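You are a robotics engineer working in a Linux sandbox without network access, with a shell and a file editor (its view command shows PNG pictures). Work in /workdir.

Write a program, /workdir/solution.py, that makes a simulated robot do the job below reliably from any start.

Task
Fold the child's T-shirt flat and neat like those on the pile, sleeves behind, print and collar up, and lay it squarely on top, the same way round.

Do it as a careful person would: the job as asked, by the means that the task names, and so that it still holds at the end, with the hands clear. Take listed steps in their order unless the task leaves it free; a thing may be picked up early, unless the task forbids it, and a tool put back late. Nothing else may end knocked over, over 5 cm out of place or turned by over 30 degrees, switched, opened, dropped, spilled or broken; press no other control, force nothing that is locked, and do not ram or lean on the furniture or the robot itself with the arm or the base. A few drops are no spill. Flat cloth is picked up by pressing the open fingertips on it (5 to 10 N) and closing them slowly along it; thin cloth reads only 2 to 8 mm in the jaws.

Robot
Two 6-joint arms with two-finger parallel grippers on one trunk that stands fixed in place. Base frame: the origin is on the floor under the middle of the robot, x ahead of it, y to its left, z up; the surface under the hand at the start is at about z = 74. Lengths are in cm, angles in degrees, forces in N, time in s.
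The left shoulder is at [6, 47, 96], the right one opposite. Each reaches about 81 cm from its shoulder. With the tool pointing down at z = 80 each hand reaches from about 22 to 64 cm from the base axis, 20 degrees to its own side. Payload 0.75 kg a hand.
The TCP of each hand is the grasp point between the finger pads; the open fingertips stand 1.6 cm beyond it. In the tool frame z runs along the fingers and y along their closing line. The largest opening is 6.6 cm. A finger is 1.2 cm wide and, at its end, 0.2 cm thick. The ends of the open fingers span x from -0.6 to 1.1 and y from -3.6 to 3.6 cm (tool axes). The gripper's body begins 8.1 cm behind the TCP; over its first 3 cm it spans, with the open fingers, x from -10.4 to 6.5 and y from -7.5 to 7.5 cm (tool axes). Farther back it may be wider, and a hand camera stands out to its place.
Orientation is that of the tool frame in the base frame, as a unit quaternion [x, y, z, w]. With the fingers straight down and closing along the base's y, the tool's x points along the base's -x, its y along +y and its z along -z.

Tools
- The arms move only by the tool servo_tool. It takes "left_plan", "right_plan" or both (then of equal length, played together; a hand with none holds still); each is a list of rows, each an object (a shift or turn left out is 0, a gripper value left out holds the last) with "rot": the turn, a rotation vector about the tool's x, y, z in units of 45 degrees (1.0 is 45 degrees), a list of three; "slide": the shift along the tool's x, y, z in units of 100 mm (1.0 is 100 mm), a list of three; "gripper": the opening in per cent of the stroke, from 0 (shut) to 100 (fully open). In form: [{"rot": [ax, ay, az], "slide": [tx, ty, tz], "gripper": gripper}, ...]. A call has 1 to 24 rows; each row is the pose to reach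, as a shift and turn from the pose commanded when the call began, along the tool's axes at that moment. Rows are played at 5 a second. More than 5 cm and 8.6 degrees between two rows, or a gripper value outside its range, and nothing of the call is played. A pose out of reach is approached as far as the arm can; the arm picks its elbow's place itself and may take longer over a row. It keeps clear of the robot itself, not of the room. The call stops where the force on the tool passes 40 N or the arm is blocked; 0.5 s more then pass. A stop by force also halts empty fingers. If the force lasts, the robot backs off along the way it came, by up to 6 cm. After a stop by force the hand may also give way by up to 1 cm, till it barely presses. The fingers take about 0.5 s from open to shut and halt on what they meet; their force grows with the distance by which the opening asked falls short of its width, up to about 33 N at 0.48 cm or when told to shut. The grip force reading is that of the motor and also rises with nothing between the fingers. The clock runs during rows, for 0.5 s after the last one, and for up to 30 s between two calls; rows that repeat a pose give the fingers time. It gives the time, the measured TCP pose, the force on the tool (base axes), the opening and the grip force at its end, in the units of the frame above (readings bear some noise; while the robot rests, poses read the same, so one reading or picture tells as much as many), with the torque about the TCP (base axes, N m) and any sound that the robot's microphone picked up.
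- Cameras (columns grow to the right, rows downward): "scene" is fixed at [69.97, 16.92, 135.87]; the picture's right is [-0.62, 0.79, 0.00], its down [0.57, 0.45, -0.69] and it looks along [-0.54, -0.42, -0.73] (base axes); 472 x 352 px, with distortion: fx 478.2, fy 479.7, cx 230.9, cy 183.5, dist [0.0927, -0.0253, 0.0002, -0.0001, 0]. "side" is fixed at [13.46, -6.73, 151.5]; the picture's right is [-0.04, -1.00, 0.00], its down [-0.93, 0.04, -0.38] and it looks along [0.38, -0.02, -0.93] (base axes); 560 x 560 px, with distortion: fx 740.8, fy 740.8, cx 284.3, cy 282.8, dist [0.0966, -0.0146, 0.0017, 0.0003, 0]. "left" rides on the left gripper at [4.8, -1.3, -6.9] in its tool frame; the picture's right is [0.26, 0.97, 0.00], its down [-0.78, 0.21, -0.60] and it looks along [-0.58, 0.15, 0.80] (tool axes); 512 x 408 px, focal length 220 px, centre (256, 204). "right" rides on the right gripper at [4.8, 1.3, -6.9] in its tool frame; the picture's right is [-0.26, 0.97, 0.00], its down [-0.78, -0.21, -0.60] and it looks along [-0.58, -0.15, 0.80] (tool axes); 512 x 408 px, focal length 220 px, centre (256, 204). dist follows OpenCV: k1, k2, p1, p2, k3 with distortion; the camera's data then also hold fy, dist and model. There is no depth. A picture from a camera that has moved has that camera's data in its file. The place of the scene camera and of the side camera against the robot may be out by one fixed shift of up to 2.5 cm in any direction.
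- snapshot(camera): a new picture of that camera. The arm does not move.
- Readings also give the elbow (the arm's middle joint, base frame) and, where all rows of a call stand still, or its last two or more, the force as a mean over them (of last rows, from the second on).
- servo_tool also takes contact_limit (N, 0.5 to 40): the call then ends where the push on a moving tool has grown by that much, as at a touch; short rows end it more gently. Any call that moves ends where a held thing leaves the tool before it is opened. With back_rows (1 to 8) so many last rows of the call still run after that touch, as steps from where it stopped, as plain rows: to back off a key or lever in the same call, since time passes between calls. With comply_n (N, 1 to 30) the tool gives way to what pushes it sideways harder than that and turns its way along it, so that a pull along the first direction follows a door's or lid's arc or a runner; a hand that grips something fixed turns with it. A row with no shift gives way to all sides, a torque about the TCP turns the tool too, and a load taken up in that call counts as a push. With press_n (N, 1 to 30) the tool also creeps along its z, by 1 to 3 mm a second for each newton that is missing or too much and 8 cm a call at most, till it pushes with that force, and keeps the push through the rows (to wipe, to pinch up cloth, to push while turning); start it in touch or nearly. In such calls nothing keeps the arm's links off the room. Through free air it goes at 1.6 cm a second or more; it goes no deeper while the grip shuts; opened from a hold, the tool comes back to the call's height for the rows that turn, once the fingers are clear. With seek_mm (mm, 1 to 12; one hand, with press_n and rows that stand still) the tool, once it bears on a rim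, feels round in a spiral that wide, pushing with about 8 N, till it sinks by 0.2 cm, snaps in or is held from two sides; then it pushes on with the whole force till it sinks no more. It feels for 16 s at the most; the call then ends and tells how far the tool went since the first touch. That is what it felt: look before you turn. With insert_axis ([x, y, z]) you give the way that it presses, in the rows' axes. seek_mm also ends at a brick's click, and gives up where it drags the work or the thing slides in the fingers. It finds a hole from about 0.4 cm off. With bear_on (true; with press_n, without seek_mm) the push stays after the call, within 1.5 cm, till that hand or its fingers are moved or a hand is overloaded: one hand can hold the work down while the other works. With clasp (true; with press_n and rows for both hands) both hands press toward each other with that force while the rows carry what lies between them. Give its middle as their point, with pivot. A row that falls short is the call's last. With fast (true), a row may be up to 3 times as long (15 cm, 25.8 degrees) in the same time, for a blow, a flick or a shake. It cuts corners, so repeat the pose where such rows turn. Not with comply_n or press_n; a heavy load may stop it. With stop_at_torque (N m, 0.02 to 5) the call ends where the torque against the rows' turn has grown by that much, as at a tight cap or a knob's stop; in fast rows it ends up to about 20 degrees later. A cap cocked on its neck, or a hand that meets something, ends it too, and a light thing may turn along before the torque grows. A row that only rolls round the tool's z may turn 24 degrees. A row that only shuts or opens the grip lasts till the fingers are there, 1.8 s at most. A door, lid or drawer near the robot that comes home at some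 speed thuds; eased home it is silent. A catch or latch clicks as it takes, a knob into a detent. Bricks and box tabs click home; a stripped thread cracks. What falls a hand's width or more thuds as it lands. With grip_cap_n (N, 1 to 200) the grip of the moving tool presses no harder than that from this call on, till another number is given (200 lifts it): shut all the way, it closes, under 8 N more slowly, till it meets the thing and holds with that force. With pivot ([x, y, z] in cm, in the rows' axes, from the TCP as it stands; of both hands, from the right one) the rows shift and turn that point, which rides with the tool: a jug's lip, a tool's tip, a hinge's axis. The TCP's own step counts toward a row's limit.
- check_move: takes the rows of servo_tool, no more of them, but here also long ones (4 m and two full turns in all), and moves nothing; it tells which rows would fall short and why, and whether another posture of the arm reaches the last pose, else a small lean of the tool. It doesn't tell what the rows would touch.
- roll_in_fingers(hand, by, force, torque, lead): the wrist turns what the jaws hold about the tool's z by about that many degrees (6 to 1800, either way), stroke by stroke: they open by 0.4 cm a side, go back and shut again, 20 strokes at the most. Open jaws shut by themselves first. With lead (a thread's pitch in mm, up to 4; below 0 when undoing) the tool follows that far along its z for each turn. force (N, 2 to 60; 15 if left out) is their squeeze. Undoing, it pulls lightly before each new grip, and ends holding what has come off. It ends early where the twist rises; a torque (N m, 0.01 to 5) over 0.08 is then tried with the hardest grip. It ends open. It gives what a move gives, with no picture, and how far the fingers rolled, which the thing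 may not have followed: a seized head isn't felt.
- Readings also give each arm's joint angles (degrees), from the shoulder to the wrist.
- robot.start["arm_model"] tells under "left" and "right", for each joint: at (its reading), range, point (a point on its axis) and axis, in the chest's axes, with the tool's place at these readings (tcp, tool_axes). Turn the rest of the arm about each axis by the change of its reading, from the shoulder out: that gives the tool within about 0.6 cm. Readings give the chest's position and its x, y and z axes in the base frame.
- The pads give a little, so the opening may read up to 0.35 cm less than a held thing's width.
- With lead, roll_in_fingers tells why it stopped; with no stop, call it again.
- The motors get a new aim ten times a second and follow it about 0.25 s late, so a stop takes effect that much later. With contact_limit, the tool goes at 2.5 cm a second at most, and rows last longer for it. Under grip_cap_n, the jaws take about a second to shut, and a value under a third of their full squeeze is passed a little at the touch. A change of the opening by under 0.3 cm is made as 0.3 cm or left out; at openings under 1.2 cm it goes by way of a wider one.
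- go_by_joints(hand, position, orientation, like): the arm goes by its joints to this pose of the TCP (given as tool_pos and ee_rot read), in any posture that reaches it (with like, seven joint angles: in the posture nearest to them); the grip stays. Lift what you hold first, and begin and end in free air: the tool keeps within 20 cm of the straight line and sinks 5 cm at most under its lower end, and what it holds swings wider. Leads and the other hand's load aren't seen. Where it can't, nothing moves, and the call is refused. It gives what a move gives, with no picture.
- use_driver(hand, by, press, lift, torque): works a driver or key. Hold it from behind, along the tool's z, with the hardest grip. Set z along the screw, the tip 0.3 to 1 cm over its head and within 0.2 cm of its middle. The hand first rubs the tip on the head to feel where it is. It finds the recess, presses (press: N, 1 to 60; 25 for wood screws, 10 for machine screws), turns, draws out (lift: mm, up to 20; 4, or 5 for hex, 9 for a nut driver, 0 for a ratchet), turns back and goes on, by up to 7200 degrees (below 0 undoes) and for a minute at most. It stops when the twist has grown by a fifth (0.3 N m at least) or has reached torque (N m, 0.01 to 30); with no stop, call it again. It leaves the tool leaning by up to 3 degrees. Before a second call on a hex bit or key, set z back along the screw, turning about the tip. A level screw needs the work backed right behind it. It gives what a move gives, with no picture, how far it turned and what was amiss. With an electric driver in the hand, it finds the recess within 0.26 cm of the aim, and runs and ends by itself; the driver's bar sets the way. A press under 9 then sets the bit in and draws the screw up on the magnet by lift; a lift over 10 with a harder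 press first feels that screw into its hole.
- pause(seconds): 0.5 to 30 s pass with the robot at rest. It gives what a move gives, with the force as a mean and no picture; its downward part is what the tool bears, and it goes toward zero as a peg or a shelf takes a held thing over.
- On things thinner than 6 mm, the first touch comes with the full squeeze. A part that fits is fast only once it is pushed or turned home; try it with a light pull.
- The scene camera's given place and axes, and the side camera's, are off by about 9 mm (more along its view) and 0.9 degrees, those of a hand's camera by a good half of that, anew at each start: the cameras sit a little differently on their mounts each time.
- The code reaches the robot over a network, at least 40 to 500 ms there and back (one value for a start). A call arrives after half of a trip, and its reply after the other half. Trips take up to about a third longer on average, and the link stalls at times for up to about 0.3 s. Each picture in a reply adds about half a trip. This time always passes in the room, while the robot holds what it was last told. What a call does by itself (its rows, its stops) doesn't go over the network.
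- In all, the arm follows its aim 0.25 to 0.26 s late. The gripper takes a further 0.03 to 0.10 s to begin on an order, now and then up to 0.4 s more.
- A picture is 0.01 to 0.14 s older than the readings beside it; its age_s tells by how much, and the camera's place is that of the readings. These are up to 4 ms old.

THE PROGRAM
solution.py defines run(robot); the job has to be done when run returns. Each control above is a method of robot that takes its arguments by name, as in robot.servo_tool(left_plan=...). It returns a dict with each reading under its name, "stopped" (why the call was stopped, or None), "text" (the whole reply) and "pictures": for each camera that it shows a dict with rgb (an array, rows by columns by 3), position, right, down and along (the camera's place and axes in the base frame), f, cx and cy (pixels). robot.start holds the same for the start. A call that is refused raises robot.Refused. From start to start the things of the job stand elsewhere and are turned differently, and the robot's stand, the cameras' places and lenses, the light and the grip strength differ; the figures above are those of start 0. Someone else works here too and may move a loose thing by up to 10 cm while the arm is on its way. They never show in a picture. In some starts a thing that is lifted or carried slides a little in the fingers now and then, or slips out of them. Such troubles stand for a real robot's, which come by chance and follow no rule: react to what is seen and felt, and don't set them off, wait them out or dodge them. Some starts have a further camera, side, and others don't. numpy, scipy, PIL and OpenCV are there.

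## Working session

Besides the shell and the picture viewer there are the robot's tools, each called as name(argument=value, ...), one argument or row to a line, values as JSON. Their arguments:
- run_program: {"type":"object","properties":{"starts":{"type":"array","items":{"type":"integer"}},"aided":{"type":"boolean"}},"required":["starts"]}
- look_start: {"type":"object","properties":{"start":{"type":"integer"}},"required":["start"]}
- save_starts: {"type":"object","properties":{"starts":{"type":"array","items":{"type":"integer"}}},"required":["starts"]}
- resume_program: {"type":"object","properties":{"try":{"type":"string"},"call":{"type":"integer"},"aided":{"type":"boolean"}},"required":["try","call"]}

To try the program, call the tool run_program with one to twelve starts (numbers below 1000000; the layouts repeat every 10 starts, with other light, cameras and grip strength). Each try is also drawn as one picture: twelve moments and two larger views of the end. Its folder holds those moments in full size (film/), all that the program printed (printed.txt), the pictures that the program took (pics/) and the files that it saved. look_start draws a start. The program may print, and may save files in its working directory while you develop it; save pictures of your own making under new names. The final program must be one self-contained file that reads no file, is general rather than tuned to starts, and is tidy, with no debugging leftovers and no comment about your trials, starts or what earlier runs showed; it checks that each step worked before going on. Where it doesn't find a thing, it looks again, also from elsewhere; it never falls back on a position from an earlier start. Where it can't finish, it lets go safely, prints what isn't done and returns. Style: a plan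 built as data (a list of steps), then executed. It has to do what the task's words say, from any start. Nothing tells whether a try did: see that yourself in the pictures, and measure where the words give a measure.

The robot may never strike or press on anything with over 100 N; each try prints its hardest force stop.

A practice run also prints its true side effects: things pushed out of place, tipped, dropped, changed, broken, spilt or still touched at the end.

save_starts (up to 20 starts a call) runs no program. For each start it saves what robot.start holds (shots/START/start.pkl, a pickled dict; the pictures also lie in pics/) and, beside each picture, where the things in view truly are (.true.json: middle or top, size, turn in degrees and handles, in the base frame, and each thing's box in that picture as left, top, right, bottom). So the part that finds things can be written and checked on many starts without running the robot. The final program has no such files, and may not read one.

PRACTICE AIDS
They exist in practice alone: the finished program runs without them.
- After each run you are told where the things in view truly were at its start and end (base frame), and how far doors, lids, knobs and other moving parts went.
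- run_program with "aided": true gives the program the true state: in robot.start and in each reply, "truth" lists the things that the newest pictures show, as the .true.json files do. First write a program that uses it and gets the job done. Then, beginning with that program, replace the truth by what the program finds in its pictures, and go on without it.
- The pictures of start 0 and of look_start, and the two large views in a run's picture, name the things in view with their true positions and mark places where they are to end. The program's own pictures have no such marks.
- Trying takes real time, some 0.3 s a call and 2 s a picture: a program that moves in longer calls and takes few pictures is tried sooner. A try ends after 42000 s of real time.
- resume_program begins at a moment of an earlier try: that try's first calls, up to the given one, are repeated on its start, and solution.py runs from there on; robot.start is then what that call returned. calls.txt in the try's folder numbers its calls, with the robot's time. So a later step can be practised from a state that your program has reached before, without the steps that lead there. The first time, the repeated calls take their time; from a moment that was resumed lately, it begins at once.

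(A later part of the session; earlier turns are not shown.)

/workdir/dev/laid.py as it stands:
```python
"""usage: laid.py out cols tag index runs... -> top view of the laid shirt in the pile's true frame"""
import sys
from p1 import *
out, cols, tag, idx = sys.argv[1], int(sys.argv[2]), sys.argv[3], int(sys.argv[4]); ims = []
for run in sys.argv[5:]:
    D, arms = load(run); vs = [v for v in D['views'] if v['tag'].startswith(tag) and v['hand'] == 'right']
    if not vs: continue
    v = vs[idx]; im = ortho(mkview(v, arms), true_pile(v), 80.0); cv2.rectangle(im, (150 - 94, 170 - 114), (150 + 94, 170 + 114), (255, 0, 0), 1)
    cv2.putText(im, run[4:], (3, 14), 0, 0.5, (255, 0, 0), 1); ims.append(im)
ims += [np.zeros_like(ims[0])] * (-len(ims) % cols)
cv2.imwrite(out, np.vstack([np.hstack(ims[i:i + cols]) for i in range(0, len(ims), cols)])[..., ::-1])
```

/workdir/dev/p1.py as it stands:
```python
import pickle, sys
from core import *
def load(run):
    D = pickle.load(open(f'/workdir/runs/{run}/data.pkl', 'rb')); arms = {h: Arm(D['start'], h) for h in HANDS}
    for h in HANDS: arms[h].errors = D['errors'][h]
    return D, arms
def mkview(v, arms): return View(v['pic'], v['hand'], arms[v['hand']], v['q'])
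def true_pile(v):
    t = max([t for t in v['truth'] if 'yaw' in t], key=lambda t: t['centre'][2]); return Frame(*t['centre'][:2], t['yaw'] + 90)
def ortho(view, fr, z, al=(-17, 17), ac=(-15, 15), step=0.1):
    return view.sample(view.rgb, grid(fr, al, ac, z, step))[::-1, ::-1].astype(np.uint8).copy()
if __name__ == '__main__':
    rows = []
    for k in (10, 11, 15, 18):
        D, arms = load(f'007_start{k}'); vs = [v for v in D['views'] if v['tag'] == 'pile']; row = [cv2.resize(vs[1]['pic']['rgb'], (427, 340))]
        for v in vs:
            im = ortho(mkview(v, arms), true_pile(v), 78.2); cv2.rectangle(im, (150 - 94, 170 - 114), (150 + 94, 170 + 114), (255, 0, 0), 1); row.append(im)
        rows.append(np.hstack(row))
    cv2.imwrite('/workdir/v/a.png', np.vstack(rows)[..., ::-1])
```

```bash
cd /workdir; R=$(for k in 11 12 15 0 13 14 18 1 4 5 6 9; do echo 010_start$k; done); cd dev; R=18 N=300 python3 look.py ../v/a.png 4 '^half look' $R; python3 laid.py ../v/b.png 4 laid 1 $R; for r in $R; do echo == $r; grep -h -E "^(PINCH|FIT|LOST|SETBACK|GIVE)" ../runs/$r/log.txt | sed -e 's/guess.*->//' -e 's/TRUE.*//' -e "s/'tilt', //g" | cut -c1-130 | grep -v -E "turned|dragged|pile|near look|far look"; done
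```

```text
== 010_start11
PINCH near pinch True {'left': (0.41, -2.5), 'right': (0.33, -2.3)}
PINCH far pinch True {'left': (0.3, -0.1), 'right': (0.33, 0.5)}
FIT strip look  (47.9, -1.2) heading 178.6 [9.5  8.74 9.96] n 200 share 0.86 out [-1.52  0.91] 
PINCH half pinch True {'left': (0.63, -3.9), 'right': (0.48, 3.5)}
FIT half carry  (25.8, -0.4) heading 176.9 [] n 71 share 1.0 out [-0.33  0.25] 
FIT half look  (39.8, -0.9) heading -7.1 [22.05 19.1 ] n 290 share 0.71 out [-2.25  1.04] 
FIT dock look  (54.6, -6.5) heading -5.1 [21.68 19.06] n 129 share 0.66 out [-1.82  1.41] 
PINCH tow pinch True {'right': (0.78, 13.0)}
== 010_start12
PINCH near pinch True {'left': (0.33, -2.3), 'right': (0.35, -2.3)}
PINCH far pinch True {'left': (0.4, 0.1), 'right': (0.37, 0.4)}
FIT strip look  (47.3, -0.9) heading 177.4 [9.13 8.82 8.71] n 200 share 0.93 out [-0.99  0.29] 
PINCH half pinch True {'left': (0.59, -3.4), 'right': (0.4, 3.3)}
FIT half carry  (25.4, 1.1) heading 175.3 [] n 86 share 0.95 out [-0.33  0.64] 
FIT half look  (39.7, -0.3) heading -4.1 [23.19 18.08] n 275 share 0.69 out [-2.26  1.23] 
FIT dock look  (50.2, -7.3) heading -14.2 [23.39 17.84] n 146 share 0.8 out [-2.32  1.01] 
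PINCH tow pinch True {'right': (0.64, 13.2)}
== 010_start15
PINCH near pinch True {'left': (0.41, -2.3), 'right': (0.39, -2.8)}
PINCH far pinch True {'left': (0.36, 0.3), 'right': (0.39, 0.0)}
FIT strip look  (46.9, -0.6) heading 178.4 [9.44 9.06 9.26] n 205 share 0.89 out [-1.57  0.34] 
PINCH half pinch True {'left': (0.44, -3.6), 'right': (0.47, 3.9)}
FIT half carry  (25.2, -0.4) heading 176.5 [] n 67 share 0.93 out [-0.19  0.85] 
FIT half look  (40.0, -2.3) heading 5.3 [22.79 19.22] n 258 share 0.69 out [-1.84  1.29] 
FIT dock look  (58.3, -29.6) heading -7.3 [23.49 19.25] n 141 share 0.74 out [-2.7   0.85] 
PINCH tow pinch True {'right': (0.69, 12.4)}
== 010_start0
PINCH near pinch True {'left': (0.38, -2.4), 'right': (0.38, -2.5)}
PINCH far pinch True {'left': (0.32, 0.5), 'right': (0.27, 0.4)}
FIT strip look  (47.2, -0.6) heading 176.7 [ 9.75  9.11 10.28] n 202 share 0.76 out [-1.28  0.32] 
PINCH half pinch True {'left': (0.45, -3.9), 'right': (0.48, 3.6)}
FIT half carry  (26.2, 0.1) heading 176.5 [] n 73 share 1.0 out [-0.29  0.45] 
FIT half look  (40.6, -0.7) heading -6.3 [21.95 19.45] n 275 share 0.63 out [-1.92  1.53] 
PINCH tow pinch True {'right': (0.62, 12.8)}
== 010_start13
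PINCH near pinch True {'left': (0.36, -2.4), 'right': (0.38, -2.0)}
PINCH far pinch True {'left': (0.4, 0.2), 'right': (0.42, 0.6)}
FIT strip look  (50.0, 1.5) heading 2.9 [ 9.15 10.09  7.61] n 202 share 0.95 out [-0.83  0.3 ] 
PINCH half pinch True {'left': (0.55, -3.8), 'right': (0.57, 3.8)}
FIT half carry  (27.8, -0.1) heading 2.4 [] n 62 share 1.0 out [-0.31  0.57] 
FIT half look  (38.9, 1.6) heading 2.3 [22.34 18.85] n 148 share 0.95 out [-0.7   0.56] 
PINCH page pinch True {'right': (0.73, 12.7)}
FIT page look  (39.4, 4.2) heading 0.1 [21.79 18.97] n 117 share 0.72 out [-1.24  1.81] 
FIT dock look  (47.3, -14.6) heading -9.5 [21.27 19.91] n 115 share 0.65 out [-2.    1.67] 
PINCH tow pinch True {'right': (0.73, 12.8)}
== 010_start14
PINCH near pinch True {'left': (0.34, -2.4), 'right': (0.36, -2.5)}
PINCH far pinch True {'left': (0.39, 0.1), 'right': (0.44, 0.5)}
FIT strip look  (49.8, 1.8) heading 3.9 [8.99 9.03 8.3 ] n 204 share 0.99 out [-0.59  0.47] 
PINCH half pinch True {'left': (0.39, -4.0), 'right': (0.34, 3.7)}
FIT half carry  (28.3, 0.8) heading 2.6 [] n 64 share 1.0 out [-0.14  0.44] 
FIT half look  (39.1, 1.6) heading 1.1 [22.77 18.68] n 152 share 0.99 out [-0.52  0.32] 
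PINCH page pinch True {'right': (0.86, 12.9)}
FIT page look  (39.9, 4.1) heading -2.1 [22.48 20.34] n 139 share 0.72 out [-1.79  1.62] 
FIT dock look  (36.0, -11.6) heading 24.5 [21.45 19.47] n 148 share 0.61 out [-1.71  2.03] 
PINCH tow pinch True {'right': (0.88, 12.7)}
== 010_start18
PINCH near pinch True {'left': (0.34, -2.6), 'right': (0.29, -2.1)}
PINCH far pinch True {'left': (0.3, -0.3), 'right': (0.32, 0.5)}
FIT strip look  (50.4, 2.8) heading 6.6 [ 8.92  7.32 10.54] n 200 share 0.92 out [-1.31  0.2 ] 
PINCH half pinch True {'left': (0.32, -3.8), 'right': (0.46, 3.5)}
FIT half carry  (27.5, -0.2) heading 6.7 [] n 60 share 0.78 out [-0.89  0.81] 
FIT half look  (39.0, -0.3) heading 5.2 [21.51 18.25] n 148 share 0.98 out [-0.42  0.59] 
PINCH page pinch True {'right': (0.65, 8.7)}
FIT page look  (39.7, 3.5) heading -3.1 [21.26 18.89] n 120 share 0.6 out [-1.25  2.79] 
FIT dock look  (41.5, -1.7) heading 5.4 [20.85 18.61] n 129 share 0.62 out [-2.16  3.12] 
PINCH tow pinch True {'right': (0.63, 9.1)}
== 010_start1
PINCH near pinch True {'left': (0.34, -2.9), 'right': (0.35, -2.0)}
PINCH far pinch True {'left': (0.38, 0.1), 'right': (0.36, 0.7)}
FIT strip look  (50.6, 1.4) heading 2.6 [ 9.01 10.4   8.23] n 206 share 0.91 out [-0.94  0.23] 
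PINCH half pinch True {'left': (0.38, -3.9), 'right': (0.46, 3.6)}
FIT half carry  (27.3, 0.9) heading 2.3 [] n 63 share 0.97 out [-0.41  0.6 ] 
FIT half look  (38.4, 2.1) heading 1.8 [22.24 18.94] n 152 share 0.97 out [-0.6   0.19] 
PINCH tow pinch True {'right': (0.67, 13.3)}
== 010_start4
PINCH near pinch True {'left': (0.35, -3.0), 'right': (0.35, -2.2)}
PINCH far pinch True {'left': (0.42, 0.2), 'right': (0.4, 0.6)}
FIT strip look  (50.0, 2.8) heading 6.3 [9.15 8.69 8.9 ] n 198 share 0.89 out [-1.13  0.5 ] 
PINCH half pinch True {'left': (0.38, -3.7), 'right': (0.42, 3.5)}
FIT half carry  (27.4, -1.4) heading 5.4 [] n 59 share 0.78 out [-0.38  0.89] 
FIT half look  (38.4, -0.1) heading 4.5 [22.36 18.23] n 150 share 0.99 out [-0.43  0.29] 
PINCH tow pinch True {'right': (0.77, 13.2)}
== 010_start5
PINCH near pinch True {'left': (0.27, -2.1), 'right': (0.29, -2.4)}
PINCH far pinch True {'left': (0.29, 0.1), 'right': (0.47, 0.3)}
FIT strip look  (50.4, 0.9) heading 2.5 [ 8.85 11.04  7.  ] n 202 share 0.9 out [-1.13  0.22] 
PINCH half pinch True {'left': (0.41, -6.4), 'right': (0.41, 6.4)}
FIT half carry  (28.3, -2.3) heading 1.0 [] n 65 share 1.0 out [-0.37  0.44] 
FIT half look  (39.5, -0.6) heading 2.2 [21.96 18.61] n 151 share 0.92 out [-0.88  0.63] 
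PINCH tow pinch True {'right': (0.59, 12.5)}
== 010_start6
PINCH near pinch True {'left': (0.35, -2.3), 'right': (0.32, -2.6)}
PINCH far pinch True {'left': (0.41, 0.0), 'right': (0.46, 0.5)}
FIT strip look  (49.9, 2.1) heading 5.0 [ 9.78 10.3   8.08] n 200 share 0.91 out [-0.95  0.25] 
PINCH half pinch True {'left': (0.43, -3.4), 'right': (0.43, 3.5)}
FIT half carry  (28.0, -0.8) heading 4.2 [] n 60 share 1.0 out [-0.3   0.37] 
FIT half look  (38.9, 0.7) heading 4.2 [22.63 18.93] n 150 share 0.95 out [-0.67  0.59] 
PINCH tow pinch True {'right': (0.43, 12.9)}
== 010_start9
PINCH near pinch True {'left': (0.23, -2.5), 'right': (0.35, -2.3)}
PINCH far pinch True {'left': (0.47, 0.2), 'right': (0.35, 0.8)}
FIT strip look  (49.7, 1.4) heading 2.2 [ 9.06 10.78  7.  ] n 200 share 0.91 out [-1.47  0.28] 
PINCH half pinch True {'left': (0.51, -4.0), 'right': (0.47, 3.5)}
FIT half carry  (26.9, 0.4) heading 2.8 [] n 50 share 0.94 out [-0.58  0.62] 
FIT half look  (37.7, 2.6) heading 3.9 [22.85 18.72] n 153 share 0.99 out [-0.52  0.34] 
PINCH tow pinch True {'right': (0.66, 12.6)}
```

View /workdir/v/a.png

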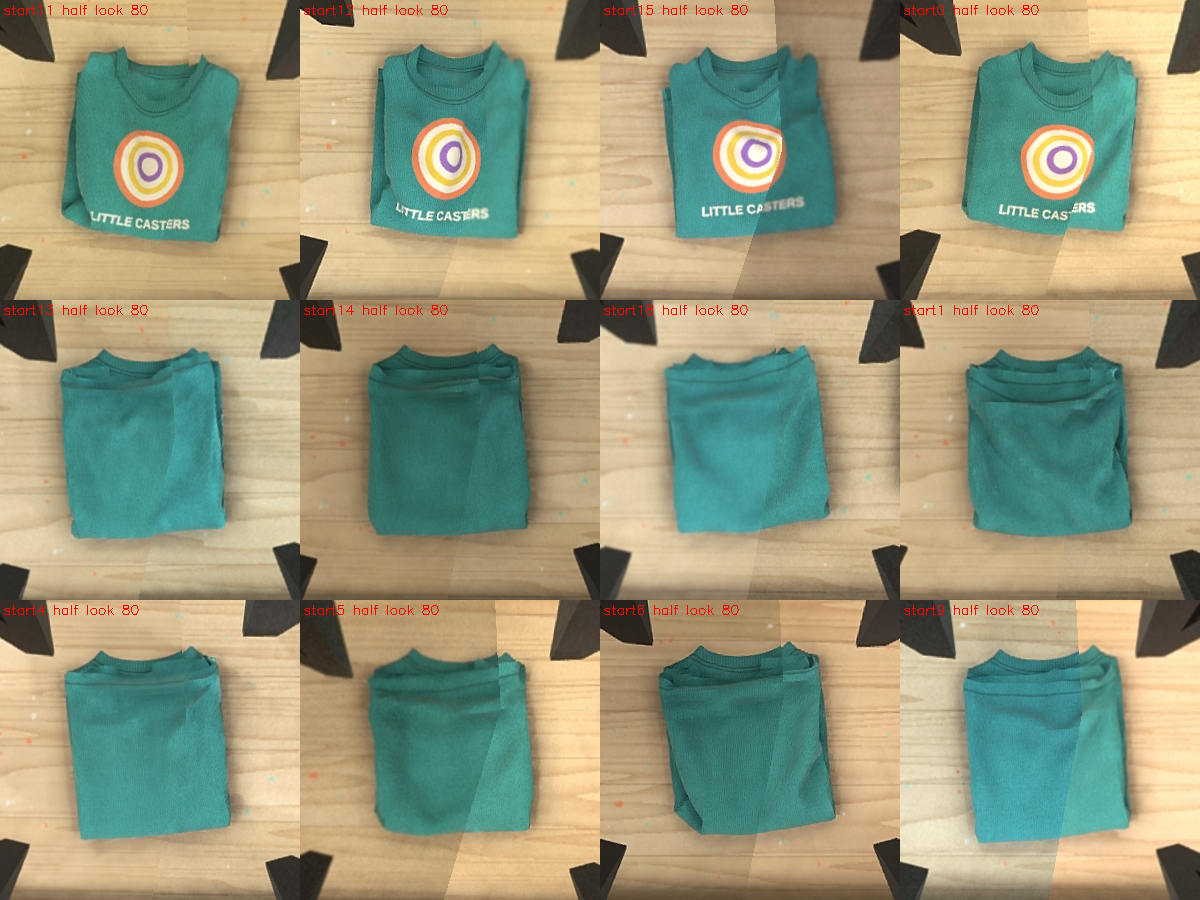

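View /workdir/v/b.png

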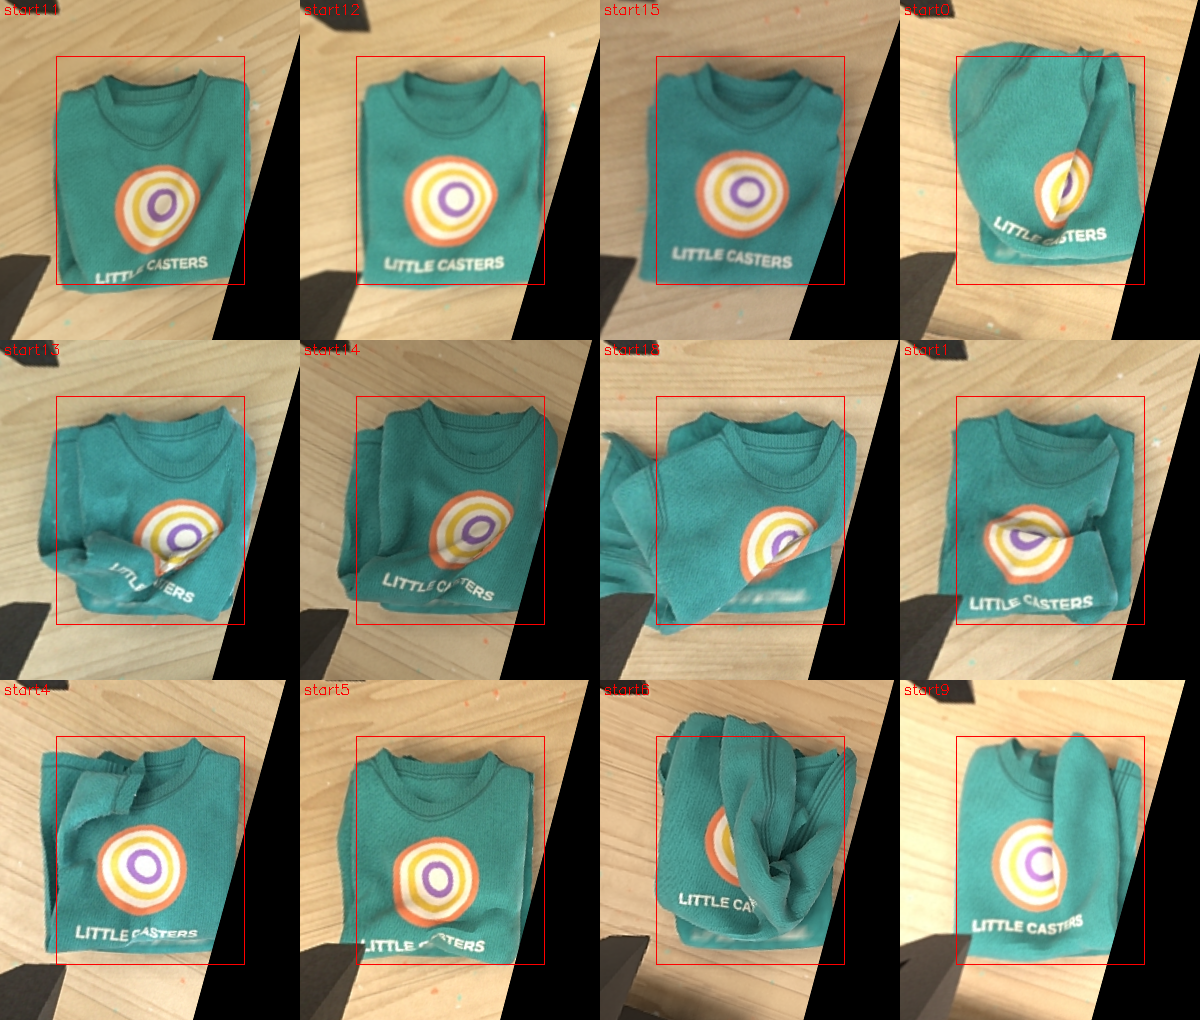

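```bash
cd /workdir/dev; wc -l *.py; cat core.py
```

```text
    38 buck.py
     6 buck2.py
    56 cal1.py
    32 cal2.py
    56 cal3.py
    18 cam.py
   510 core.py
   467 core8.py
    24 e1.py
    41 e2.py
    63 e3.py
    19 e4.py
    97 e5.py
   172 e6.py
   166 e7.py
   216 e8.py
    43 fake.py
    40 hooks.py
     4 ids.py
   315 job.py
   259 job9.py
    34 kin.py
    11 laid.py
    77 lib0.py
    89 lib1.py
    27 look.py
    14 m.py
    19 p1.py
    23 p2.py
    13 p3.py
    14 pl.py
    15 pv.py
    17 stiff.py
    19 t1.py
     8 t2.py
    23 t3.py
    62 tail.py
     9 v10.py
    11 v9.py
  3127 total
from collections import namedtuple

import cv2
import numpy as np
from scipy import ndimage
from scipy.optimize import least_squares
from scipy.spatial.transform import Rotation

HANDS = ("left", "right")
SIDE = {"left": 1, "right": -1}
UP = np.array([0, 0, 1.0])
TABLE = 74.0                     # height of the table top
TIP = np.array([0, 0, 1.6])      # fingertips in the tool frame
STROKE = 6.6                     # largest opening of a gripper
REACH = 57.5                     # longest distance of a wrist from its shoulder that is used
JOINTS = [0, 1, 3, 4, 5, 6]      # the six real joints among the seven readings

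# Half the outline of the garment: along it from the hem, and sideways from its middle line.
PATTERN = np.array([[0, 0], [0, 16.65], [26.4, 16.65], [24.8, 20.25], [33.9, 25.8], [34.6, 25.2],
                    [40.3, 15.5], [43.8, 6.8], [45.1, 5.2], [44.1, 3.6], [43.6, 1.7], [43.5, 0]])
MIDDLE = 22.5                    # distance of the garment's middle from its hem
SHOULDERS = 42.3                 # distance of the shoulder line from the hem, where the sides are folded
FOLDED = (22.4, 18.2)            # length and width of a folded shirt
PRINT = (14.2, 5.0)              # distance of the round print's middle from the collar's tips, and its radius
PILE_TOP = TABLE + 4.2           # height of the pile's top
PILE_RIM = TABLE + 2.5           # height of the outline that the pile shows from above

# Where cloth is pinched: the point under the inner finger, the heading into the cloth, the hand's yaw and its splay.
Grip = namedtuple("Grip", "point inward yaw splay", defaults=[0])


class GiveUp(Exception):
    """The job cannot be finished."""


class Setback(GiveUp):
    """A step did not work, but left things so that it can be tried again."""


# ---------------------------------------------------------------- geometry

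def vec(*values):
    return np.array(values, float)


def unit(heading):
    """Level unit vector with this heading (degrees)."""
    return vec(np.cos(np.radians(heading)), np.sin(np.radians(heading)), 0)


def heading_of(v):
    return np.degrees(np.arctan2(v[1], v[0]))


def wrap(angle):
    return (angle + 180) % 360 - 180


def turn(rotvec):
    """Matrix of a rotation vector in degrees."""
    return cv2.Rodrigues(np.radians(np.asarray(rotvec, float)))[0]


def rotvec_of(matrix):
    return Rotation.from_matrix(matrix).as_rotvec(degrees=True)


def tilted(angle, toward):
    """Rotation that swings downward fingers by an angle toward a heading."""
    return turn(angle * unit(toward - 90))


def upright(yaw):
    """Fingers down, closing across this heading."""
    return turn([0, 0, yaw]) @ np.diag([-1.0, 1.0, -1.0])


class Frame:
    """Place of a flat thing on the table: its middle and the heading of its collar."""

    def __init__(self, x, y, heading):
        self.centre, self.heading = vec(x, y, 0), heading

    def at(self, along, across, z=TABLE):
        return self.centre + along * unit(self.heading) + across * unit(self.heading + 90) + [0, 0, z]

    def local(self, points):
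        axes = np.array([unit(self.heading), unit(self.heading + 90)])[:, :2]
        return (np.asarray(points)[..., :2] - self.centre[:2]) @ axes.T

    def moved(self, along, across=0, by=0):
        return Frame(*self.at(along, across)[:2], self.heading + by)

    def toward(self, other, share):
        """A frame at a share of the way to another; x, y and heading may each have their own share."""
        x, y, turned = share * np.r_[(other.centre - self.centre)[:2], wrap(other.heading - self.heading)]
        return Frame(self.centre[0] + x, self.centre[1] + y, self.heading + turned)

    def off(self, other):
        """Distance and angle from another frame."""
        return np.linalg.norm(self.centre - other.centre), abs(wrap(self.heading - other.heading))

    def __repr__(self):
        return f"({self.centre[0]:.1f}, {self.centre[1]:.1f}) heading {self.heading:.1f}"


def outside(points, polygon):
    """Signed distance of points from a polygon, positive outside."""
    step = np.roll(polygon, -1, 0) - polygon
    rel = points[:, None] - polygon
    share = np.clip((rel * step).sum(2) / ((step * step).sum(1) + 1e-9), 0, 1)
    distance = np.sqrt(((rel - share[..., None] * step) ** 2).sum(2).min(1))
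    spans = (rel[..., 1] < 0) != (rel[..., 1] < step[:, 1])
    ahead = rel[..., 0] < rel[..., 1] * step[:, 0] / np.where(step[:, 1] == 0, 1e-9, step[:, 1])
    return np.where((spans & ahead).sum(1) % 2, -distance, distance)


def shirt_shape(points, *folds):
    """Signed distance from the spread shirt; a folded side, left first, is given by its half widths at hem and shoulder."""
    halves = [PATTERN, PATTERN]
    for side, (hem, shoulder) in enumerate(np.reshape(folds, (-1, 2))):
        top = np.interp(shoulder, PATTERN[7:4:-1, 1], PATTERN[7:4:-1, 0])
        halves[side] = np.vstack([[0, 0], [0, hem], [top, max(shoulder, 7.0)], PATTERN[7:]])
    return outside(points + [MIDDLE, 0], np.vstack([halves[0], halves[1][-2:0:-1] * [1, -1]]))


def strip_shape(points, hem, left, right):
    """Signed distance from the shirt with both sides folded in, given its half widths."""
    return shirt_shape(points, hem, left, hem, right)


def packet_shape(points, length=FOLDED[0], width=FOLDED[1]):
    """Signed distance from a folded shirt."""
    top = np.vstack([[42.7, width / 2], PATTERN[7:]]) + [length / 2 - PATTERN[:, 0].max(), 0]
    half = np.vstack([[-length / 2, 0], [-length / 2, width / 2], top])
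    return outside(points, np.vstack([half, half[-2:0:-1] * [1, -1]]))


def printed_shape(points, length=FOLDED[0], width=FOLDED[1]):
    """Signed distance from the teal part of a folded shirt that lies print up."""
    from_print = np.linalg.norm(points - [length / 2 - PRINT[0], 0], axis=1)
    return np.maximum(packet_shape(points, length, width), PRINT[1] - from_print)


def soften(errors):
    """Residuals under a Cauchy loss, so that stray points carry little weight."""
    return np.sign(errors) * np.sqrt(np.log1p(errors ** 2))


# ---------------------------------------------------------------- arms

class Arm:
    """Kinematics of one arm, with the errors of its joint readings and of its camera's mount."""

    def __init__(self, start, hand):
        model, chest = start["arm_model"][hand], vec(*start["chest position"])
        self.axes = np.array(model["axis"], float)[JOINTS]
        self.points = np.array(model["point"], float)[JOINTS] + chest
        self.zero = np.array(model["at"], float)[JOINTS]
        self.range = np.array(model["range"], float)[JOINTS]
        self.tool = np.array(model["tool_axes"], float).T
        self.tip = vec(*model["tcp"]) + chest + self.tool @ TIP
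        self.shoulder = self.points[1]
        self.hand_length = np.linalg.norm(self.tip - self.points[4])
        self.errors = np.zeros(12)       # six joint offsets, then the camera's turn and shift

    def forward(self, angles):
        """Fingertip, tool axes and Jacobian at these joint angles."""
        rot, shift, axes, points = np.eye(3), np.zeros(3), [], []
        for axis, point, angle in zip(self.axes, self.points, angles - self.zero):
            axes.append(rot @ axis)
            points.append(rot @ point + shift)
            joint = turn(axis * angle)
            shift, rot = shift + rot @ (point - joint @ point), rot @ joint
        tip = rot @ self.tip + shift
        jacobian = np.vstack([np.radians(np.cross(axes, tip - np.array(points))).T, np.array(axes).T])
        return tip, rot @ self.tool, jacobian

    def inverse(self, tip, rot, angles):
        """Joint angles near the given ones that reach a pose."""
        for _ in range(30):
            now, now_rot, jacobian = self.forward(angles)
            miss = np.r_[tip - now, rotvec_of(rot @ now_rot.T)]
            if np.abs(miss).max() < 0.02:
                break
            step = np.linalg.solve(jacobian.T @ jacobian + 1e-4 * np.eye(6), jacobian.T @ miss)
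            angles = angles + step * min(1, 20 / np.abs(step).max())
        return angles

    def stretch(self, tip, rot):
        """Distance of the wrist from the shoulder."""
        return np.linalg.norm(tip - self.hand_length * rot[:, 2] - self.shoulder)

    def within_reach(self, tip, rot, toward=None):
        """The orientation, leant as far as it takes to reach the tip: away from the shoulder, or toward a heading."""
        toward = heading_of(tip - self.shoulder) if toward is None else toward
        for angle in np.arange(0, 55, 0.5):
            leant = tilted(angle, toward) @ rot
            if self.stretch(tip, leant) <= REACH:
                break
        return leant


# ---------------------------------------------------------------- pictures

def cloth_and_table(rgb):
    """Masks of the teal cloth and of the bare table."""
    red, green, blue = cv2.GaussianBlur(rgb.astype(np.float32), (0, 0), 0.8).transpose(2, 0, 1)
    cloth = ((green - red) / (green + red + 20) > 0.12) & (green > 35)
    cloth = ndimage.binary_opening(cloth, np.ones((3, 3)))
    return cloth, (red > 90) & (red > 1.1 * blue) & (red > green)


def cloth_edges(rgb, cloth):
    """Sub-pixel points at which cloth borders on something brighter and warmer than a gripper."""
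    image = cv2.GaussianBlur(rgb.astype(np.float32), (0, 0), 0.8)
    found = [np.zeros((0, 2))]
    for contour in cv2.findContours(cloth.astype(np.uint8), cv2.RETR_LIST, cv2.CHAIN_APPROX_NONE)[0]:
        if cv2.contourArea(contour) < 400:
            continue
        line = ndimage.gaussian_filter1d(contour[:, 0].astype(float), 2, axis=0, mode="wrap")
        normal = (np.roll(line, -1, 0) - np.roll(line, 1, 0))[:, ::-1] * [-1, 1]
        normal /= np.linalg.norm(normal, axis=1, keepdims=True) + 1e-9
        line, normal = line[::5], normal[::5]
        probes = (line[:, None] + np.arange(-4, 4.1, 0.5)[:, None] * normal[:, None]).astype(np.float32)
        colours = cv2.remap(image, probes[..., 0], probes[..., 1], cv2.INTER_LINEAR)
        inner, outer = colours[:, 0], colours[:, -1]
        good = ((probes > 1) & (probes < vec(*rgb.shape[1::-1]) - 2)).all((1, 2))
        good &= (outer[:, 0] > 0.8 * inner[:, 1]) & (outer[:, 0] > outer[:, 2]) & (inner[:, 1] > 1.2 * inner[:, 0])
        warmth = colours[..., 0] - colours[..., 1]
        share = np.clip((warmth - warmth[:, :1]) / (warmth[:, -1:] - warmth[:, :1] + 1e-6), 0, 1)
        found.append((line + (4.25 - 0.5 * share.sum(1))[:, None] * normal)[good])
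    return np.vstack(found)


class View:
    """A picture from a hand camera, with the arm's posture as it was taken."""

    def __init__(self, picture, hand, arm, angles):
        self.hand, self.arm, self.angles, self.rgb = hand, arm, angles, picture["rgb"]
        self.focal, self.middle = picture["f"], vec(picture["cx"], picture["cy"])
        self.tip, rot, _ = arm.forward(angles)
        self.mount = rot.T @ (vec(*picture["position"]) - self.tip)
        self.mount_axes = rot.T @ np.array([picture["right"], picture["down"], picture["along"]], float).T
        self.cloth, self.table = cloth_and_table(self.rgb)
        self.edges = cloth_edges(self.rgb, self.cloth)

    def camera(self, errors=None):
        errors = self.arm.errors if errors is None else errors
        tip, rot, _ = self.arm.forward(self.angles + errors[:6])
        return tip + rot @ (self.mount + errors[9:]), rot @ turn(errors[6:9]) @ self.mount_axes

    def on_plane(self, pixels, z, errors=None):
        """Where pixels lie on a level plane, and how far that is from the camera."""
        place, axes = self.camera(errors)
        rays = np.c_[(pixels - self.middle) / self.focal, np.ones(len(pixels))] @ axes.T
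        offsets = rays * ((z - place[2]) / np.minimum(rays[:, 2], -1e-3))[:, None]
        return place[:2] + offsets[:, :2], np.linalg.norm(offsets, axis=1)

    def sample(self, image, points):
        """Values of an image of this view at points in the room; zero where it does not show them."""
        place, axes = self.camera()
        seen = (points - place) @ axes
        pixels = (seen[..., :2] / np.maximum(seen[..., 2:], 1e-3) * self.focal + self.middle).astype(np.float32)
        pixels = np.clip(pixels, -9, 9999)
        return cv2.remap(image.astype(np.float32), pixels[..., 0], pixels[..., 1], cv2.INTER_LINEAR)


def grid(frame, along, across, z, step):
    """Points of a level grid in a frame, as an array of rows along it and columns across it."""
    a, b = np.meshgrid(np.arange(*along, step), np.arange(*across, step), indexing="ij")
    return frame.at(a[..., None], b[..., None], z)


def cloth_map(views, points):
    """From +1 where the views agree on cloth to -1 where they agree on table; 0 where none sees either."""
    cloth = sum(view.sample(view.cloth, points) for view in views)
    table = sum(view.sample(view.table, points) for view in views)
    return (cloth - table) / np.maximum(cloth + table, 1)


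def search_shape(views, shape, headings, z, ignore=None):
    """The frame in which a shape best covers the cloth in the views, anywhere on the table, and how well (up to 1)."""
    points = grid(Frame(0, 0, 0), (-20, 130), (-120, 120), z, 1.0)
    seen = cloth_map(views, points).astype(np.float32)
    if ignore is not None:
        seen[ignore(points.reshape(-1, 3)).reshape(seen.shape)] = 0
    patch = grid(Frame(0, 0, 0), (-34, 35), (-34, 35), z, 1.0)
    best = (None, -np.inf)
    for heading in headings:
        distance = shape(Frame(0, 0, heading).local(patch).reshape(-1, 2)).reshape(patch.shape[:2])
        pattern = np.where(distance < 0, 1, np.where(distance < 5, -1, 0)).astype(np.float32)
        scores = cv2.matchTemplate(seen, pattern / np.abs(pattern).sum(), cv2.TM_CCORR)
        _, score, _, (column, row) = cv2.minMaxLoc(scores)
        if score > best[1]:
            best = (Frame(*points[row + 34, column + 34, :2], heading), score)
    return best


def calibrate(views, arms, frame):
    """Fit the arms' errors and the flat shirt's place to its edges; gives the place and the share that fits."""
    spread = np.r_[np.tile([2.5] * 6 + [0.5] * 3 + [0.35] * 3, 2), 50, 50, 90, 0.01]
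    first = np.r_[np.zeros(24), frame.centre[:2], frame.heading, 1]

    def misses(x, view, pixels):
        errors = x[:12] if view.hand == HANDS[0] else x[12:24]
        points, reach = view.on_plane(pixels, TABLE + 0.25, errors)
        return shirt_shape(Frame(*x[24:27]).local(points) / x[27]) / np.maximum(reach / 30, 0.6), reach

    def residuals(x, chosen, scale):
        parts = [0.4 * soften(misses(x, view, pixels)[0] / scale) for view, pixels in chosen]
        for view, _ in chosen:       # the fingertips are close to where they are read
            errors = x[:6] if view.hand == HANDS[0] else x[12:18]
            parts.append((view.arm.forward(view.angles + errors)[0] - view.tip) / 1.2)
        return np.concatenate(parts + [(x - first) / spread])

    x = np.r_[arms[HANDS[0]].errors, arms[HANDS[1]].errors, first[24:]]
    for scale, gate in ((2.0, 8.0), (0.6, 4.0), (0.15, 2.0)):
        chosen = []
        for view in views:
            miss, reach = misses(x, view, view.edges)
            pixels = view.edges[(np.abs(miss) < gate) & (reach < 60)]
            chosen.append((view, pixels[::1 + len(pixels) // 80]))
        x = least_squares(residuals, x, x_scale=np.minimum(spread, 2), args=(chosen, scale), max_nfev=15).x
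    arms[HANDS[0]].errors, arms[HANDS[1]].errors = x[:12], x[12:24]
    fits = []
    for view in views:
        miss, reach = misses(x, view, view.edges)
        near = np.abs(miss[(np.abs(miss) < 5) & (reach < 60)])
        if len(near) >= 25:
            fits.append(np.mean(near < 0.4))
    return Frame(*x[24:27]), fits


def fit_shape(views, shape, frame, sizes, z, ignore=None, swing=60):
    """Fit a shape, a function of some sizes, to the cloth's edges; gives its frame, the sizes and the misses."""
    points = []
    for view in views:
        found, reach = view.on_plane(view.edges, z)
        points.append(found[reach < 60])
    points = np.vstack(points)
    if ignore is not None:
        points = points[~ignore(points)]
    first = np.r_[frame.centre[:2], frame.heading, sizes]
    spread = np.r_[30, 30, swing, np.full(len(sizes), 2.0)]

    def misses(x, chosen):
        return shape(Frame(*x[:3]).local(chosen), *x[3:])

    def residuals(x, chosen, scale):
        return np.r_[soften(misses(x, chosen) / scale), (x - first) / spread]

    x = first
    for scale, gate in ((2.0, 6.0), (0.7, 3.0), (0.3, 2.0)):
        chosen = points[np.abs(misses(x, points)) < gate]
        x = least_squares(residuals, x, args=(chosen, scale), max_nfev=20).x
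    miss = misses(x, points)
    return Frame(*x[:3]), x[3:], miss[miss < 8]


# ---------------------------------------------------------------- motion

class Rig:
    """Both arms, moved by true fingertip poses. A row is (tip, orientation, opening in cm)."""

    def __init__(self, robot):
        self.robot, self.reply = robot, robot.start
        self.arms = {hand: Arm(robot.start, hand) for hand in HANDS}
        self.order = {}      # the pose last commanded, in the robot's own uncorrected terms
        self.goal = {}       # the row last asked for
        self.trim = {hand: np.zeros(3) for hand in HANDS}
        for hand in HANDS:
            self.adopt(hand, self.width(hand))

    def angles(self, hand):
        return np.array(self.reply[hand + "_joint angles"], float)[JOINTS]

    def width(self, hand):
        return self.reply[hand + "_grip_width"]

    def pose(self, hand):
        arm = self.arms[hand]
        return arm.forward(self.angles(hand) + arm.errors[:6])[:2]

    def reading(self, hand):
        rot = Rotation.from_quat(self.reply[hand + "_ee_rot"]).as_matrix()
        return vec(*self.reply[hand + "_tool_pos"]) + rot @ TIP, rot

    def adopt(self, hand, opening):
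        """Take the pose at which the hand stands as the commanded one."""
        self.order[hand], self.goal[hand] = self.reading(hand), (*self.pose(hand), opening)
        self.trim[hand] = np.zeros(3)

    def recover_order(self, hand):
        """Pressing shifts the command along the fingers; tell how far from the force and the arm's springiness."""
        tip, rot = self.order[hand]
        now = self.reading(hand)[0]
        give = np.sum((now - self.arms[hand].shoulder)[:2] ** 2) / 18000
        height = now[2] - self.reply[hand + "_force"][2] * give
        self.order[hand] = (tip + rot[:, 2] * (height - tip[2]) / rot[2, 2], rot)

    def play(self, paths, **options):
        """Play rows for one or both hands together; False if the robot stopped them."""
        orders = {}
        for hand, path in paths.items():
            arm, orders[hand] = self.arms[hand], []
            angles = self.angles(hand)
            for tip, rot, opening in path:
                angles = arm.inverse(tip + self.trim[hand], rot, angles)
                if (angles < arm.range[:, 0]).any() or (angles > arm.range[:, 1]).any():
                    raise GiveUp(f"the {hand} arm cannot reach {np.round(tip)}")
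                orders[hand].append((*arm.forward(angles - arm.errors[:6])[:2], opening))
        orders = self.subdivided(orders)
        for first in range(0, len(next(iter(orders.values()))), 24):
            plans = {}
            for hand, rows in orders.items():
                rows, (origin, axes) = rows[first:first + 24], self.order[hand]
                plans[hand + "_plan"] = [
                    {"slide": (axes.T @ (tip - origin - (rot - axes) @ TIP) / 10).tolist(),
                     "rot": (rotvec_of(axes.T @ rot) / 45).tolist(),
                     "gripper": float(np.clip(100 * opening / STROKE, 0, 100))} for tip, rot, opening in rows]
                self.order[hand] = rows[-1][:2]
            self.reply = self.robot.servo_tool(**plans, **options)
            if self.reply["stopped"]:
                for hand, path in paths.items():
                    self.adopt(hand, path[-1][2])
                return False
        for hand, path in paths.items():
            self.goal[hand] = path[-1]
            if "press_n" in options:
                self.recover_order(hand)
        return True

    def subdivided(self, orders):
        """The same rows with more put in wherever a step is too long for the robot."""
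        last = {hand: (*self.order[hand], self.goal[hand][2]) for hand in orders}
        result = {hand: [] for hand in orders}
        for rows in zip(*orders.values()):
            count = max(steps_between(last[hand], row, 4.8, 8.3) for hand, row in zip(orders, rows))
            for hand, row in zip(orders, rows):
                result[hand] += between(last[hand], row, count)
                last[hand] = row
        return result

    def move(self, goals, pace=4.4):
        """Move in straight lines; a hand is leant on the way where it would not reach."""
        count = max(steps_between(self.goal[hand], row, pace) for hand, row in goals.items())
        self.trim.update({hand: np.zeros(3) for hand in goals})
        return self.play({hand: self.reachable(hand, between(self.goal[hand], row, count))
                          for hand, row in goals.items()})

    def reachable(self, hand, rows):
        return [(tip, self.arms[hand].within_reach(tip, rot), opening) for tip, rot, opening in rows]

    def steer(self, hands, shift=(0, 0, 0)):
        """Make up for what the soft joints fall short of the last row, while moving on by a small shift."""
        paths = {}
        for hand in hands:
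            tip, rot, opening = self.goal[hand]
            self.trim[hand] = np.clip(self.trim[hand] + tip - self.pose(hand)[0], -2, 2)
            paths[hand] = [(tip + np.multiply(shift, share), rot, opening) for share in (0.6, 1)]
        return self.play(paths)

    def view(self, hand):
        picture = self.robot.snapshot(camera=hand)["pictures"][hand]
        return View(picture, hand, self.arms[hand], self.angles(hand))

    def viewpoint(self, hand, target, yaw, height, lean=0):
        """A row from which the part of the picture that the fingers leave free is centred on a target."""
        arm = self.arms[hand]
        for angle in np.arange(lean, 60, 1.0):
            rot = tilted(angle, heading_of(target - arm.shoulder)) @ upright(yaw)
            sight = rot @ vec(-0.19, 0, 0.98)
            tip = target + sight * height / sight[2] - rot @ vec(4.8, 0, -8.5)
            if arm.stretch(tip, rot) < REACH - 2:
                break
        return np.maximum(tip, [27, -np.inf, -np.inf]), rot, STROKE


def lean_and_yaw(rot):
    """An orientation as the rotation vector that leans the fingers (x, y) and their yaw."""
    fingers = rot[:, 2]
    lean = np.degrees(np.arccos(np.clip(-fingers[2], -1, 1))) * unit(heading_of(fingers) - 90)
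    return vec(*lean[:2], heading_of(-(turn(-lean) @ rot)[:, 0]))


def steps_between(a, b, pace, swing=7.5):
    """Rows needed from one row to another."""
    angle = np.linalg.norm(lean_and_yaw(b[1]) - lean_and_yaw(a[1]))
    return max(1, int(np.ceil(np.linalg.norm(b[0] - a[0]) / pace)), int(np.ceil(angle / swing)))


def blend(a, b, share):
    """The row at a share of the way from one row to another."""
    first, last = (np.r_[tip, lean_and_yaw(rot), opening] for tip, rot, opening in (a, b))
    x = first + (last - first) * share
    return x[:3], turn([x[3], x[4], 0]) @ upright(x[5]), x[6]


def shares(count):
    return np.linspace(0, 1, count + 1)[1:]


def between(a, b, count):
    """Evenly spaced rows after one row up to another."""
    return [blend(a, b, share) for share in shares(count)]


def shifted(row, shift):
    return row[0] + shift, row[1], row[2]
```

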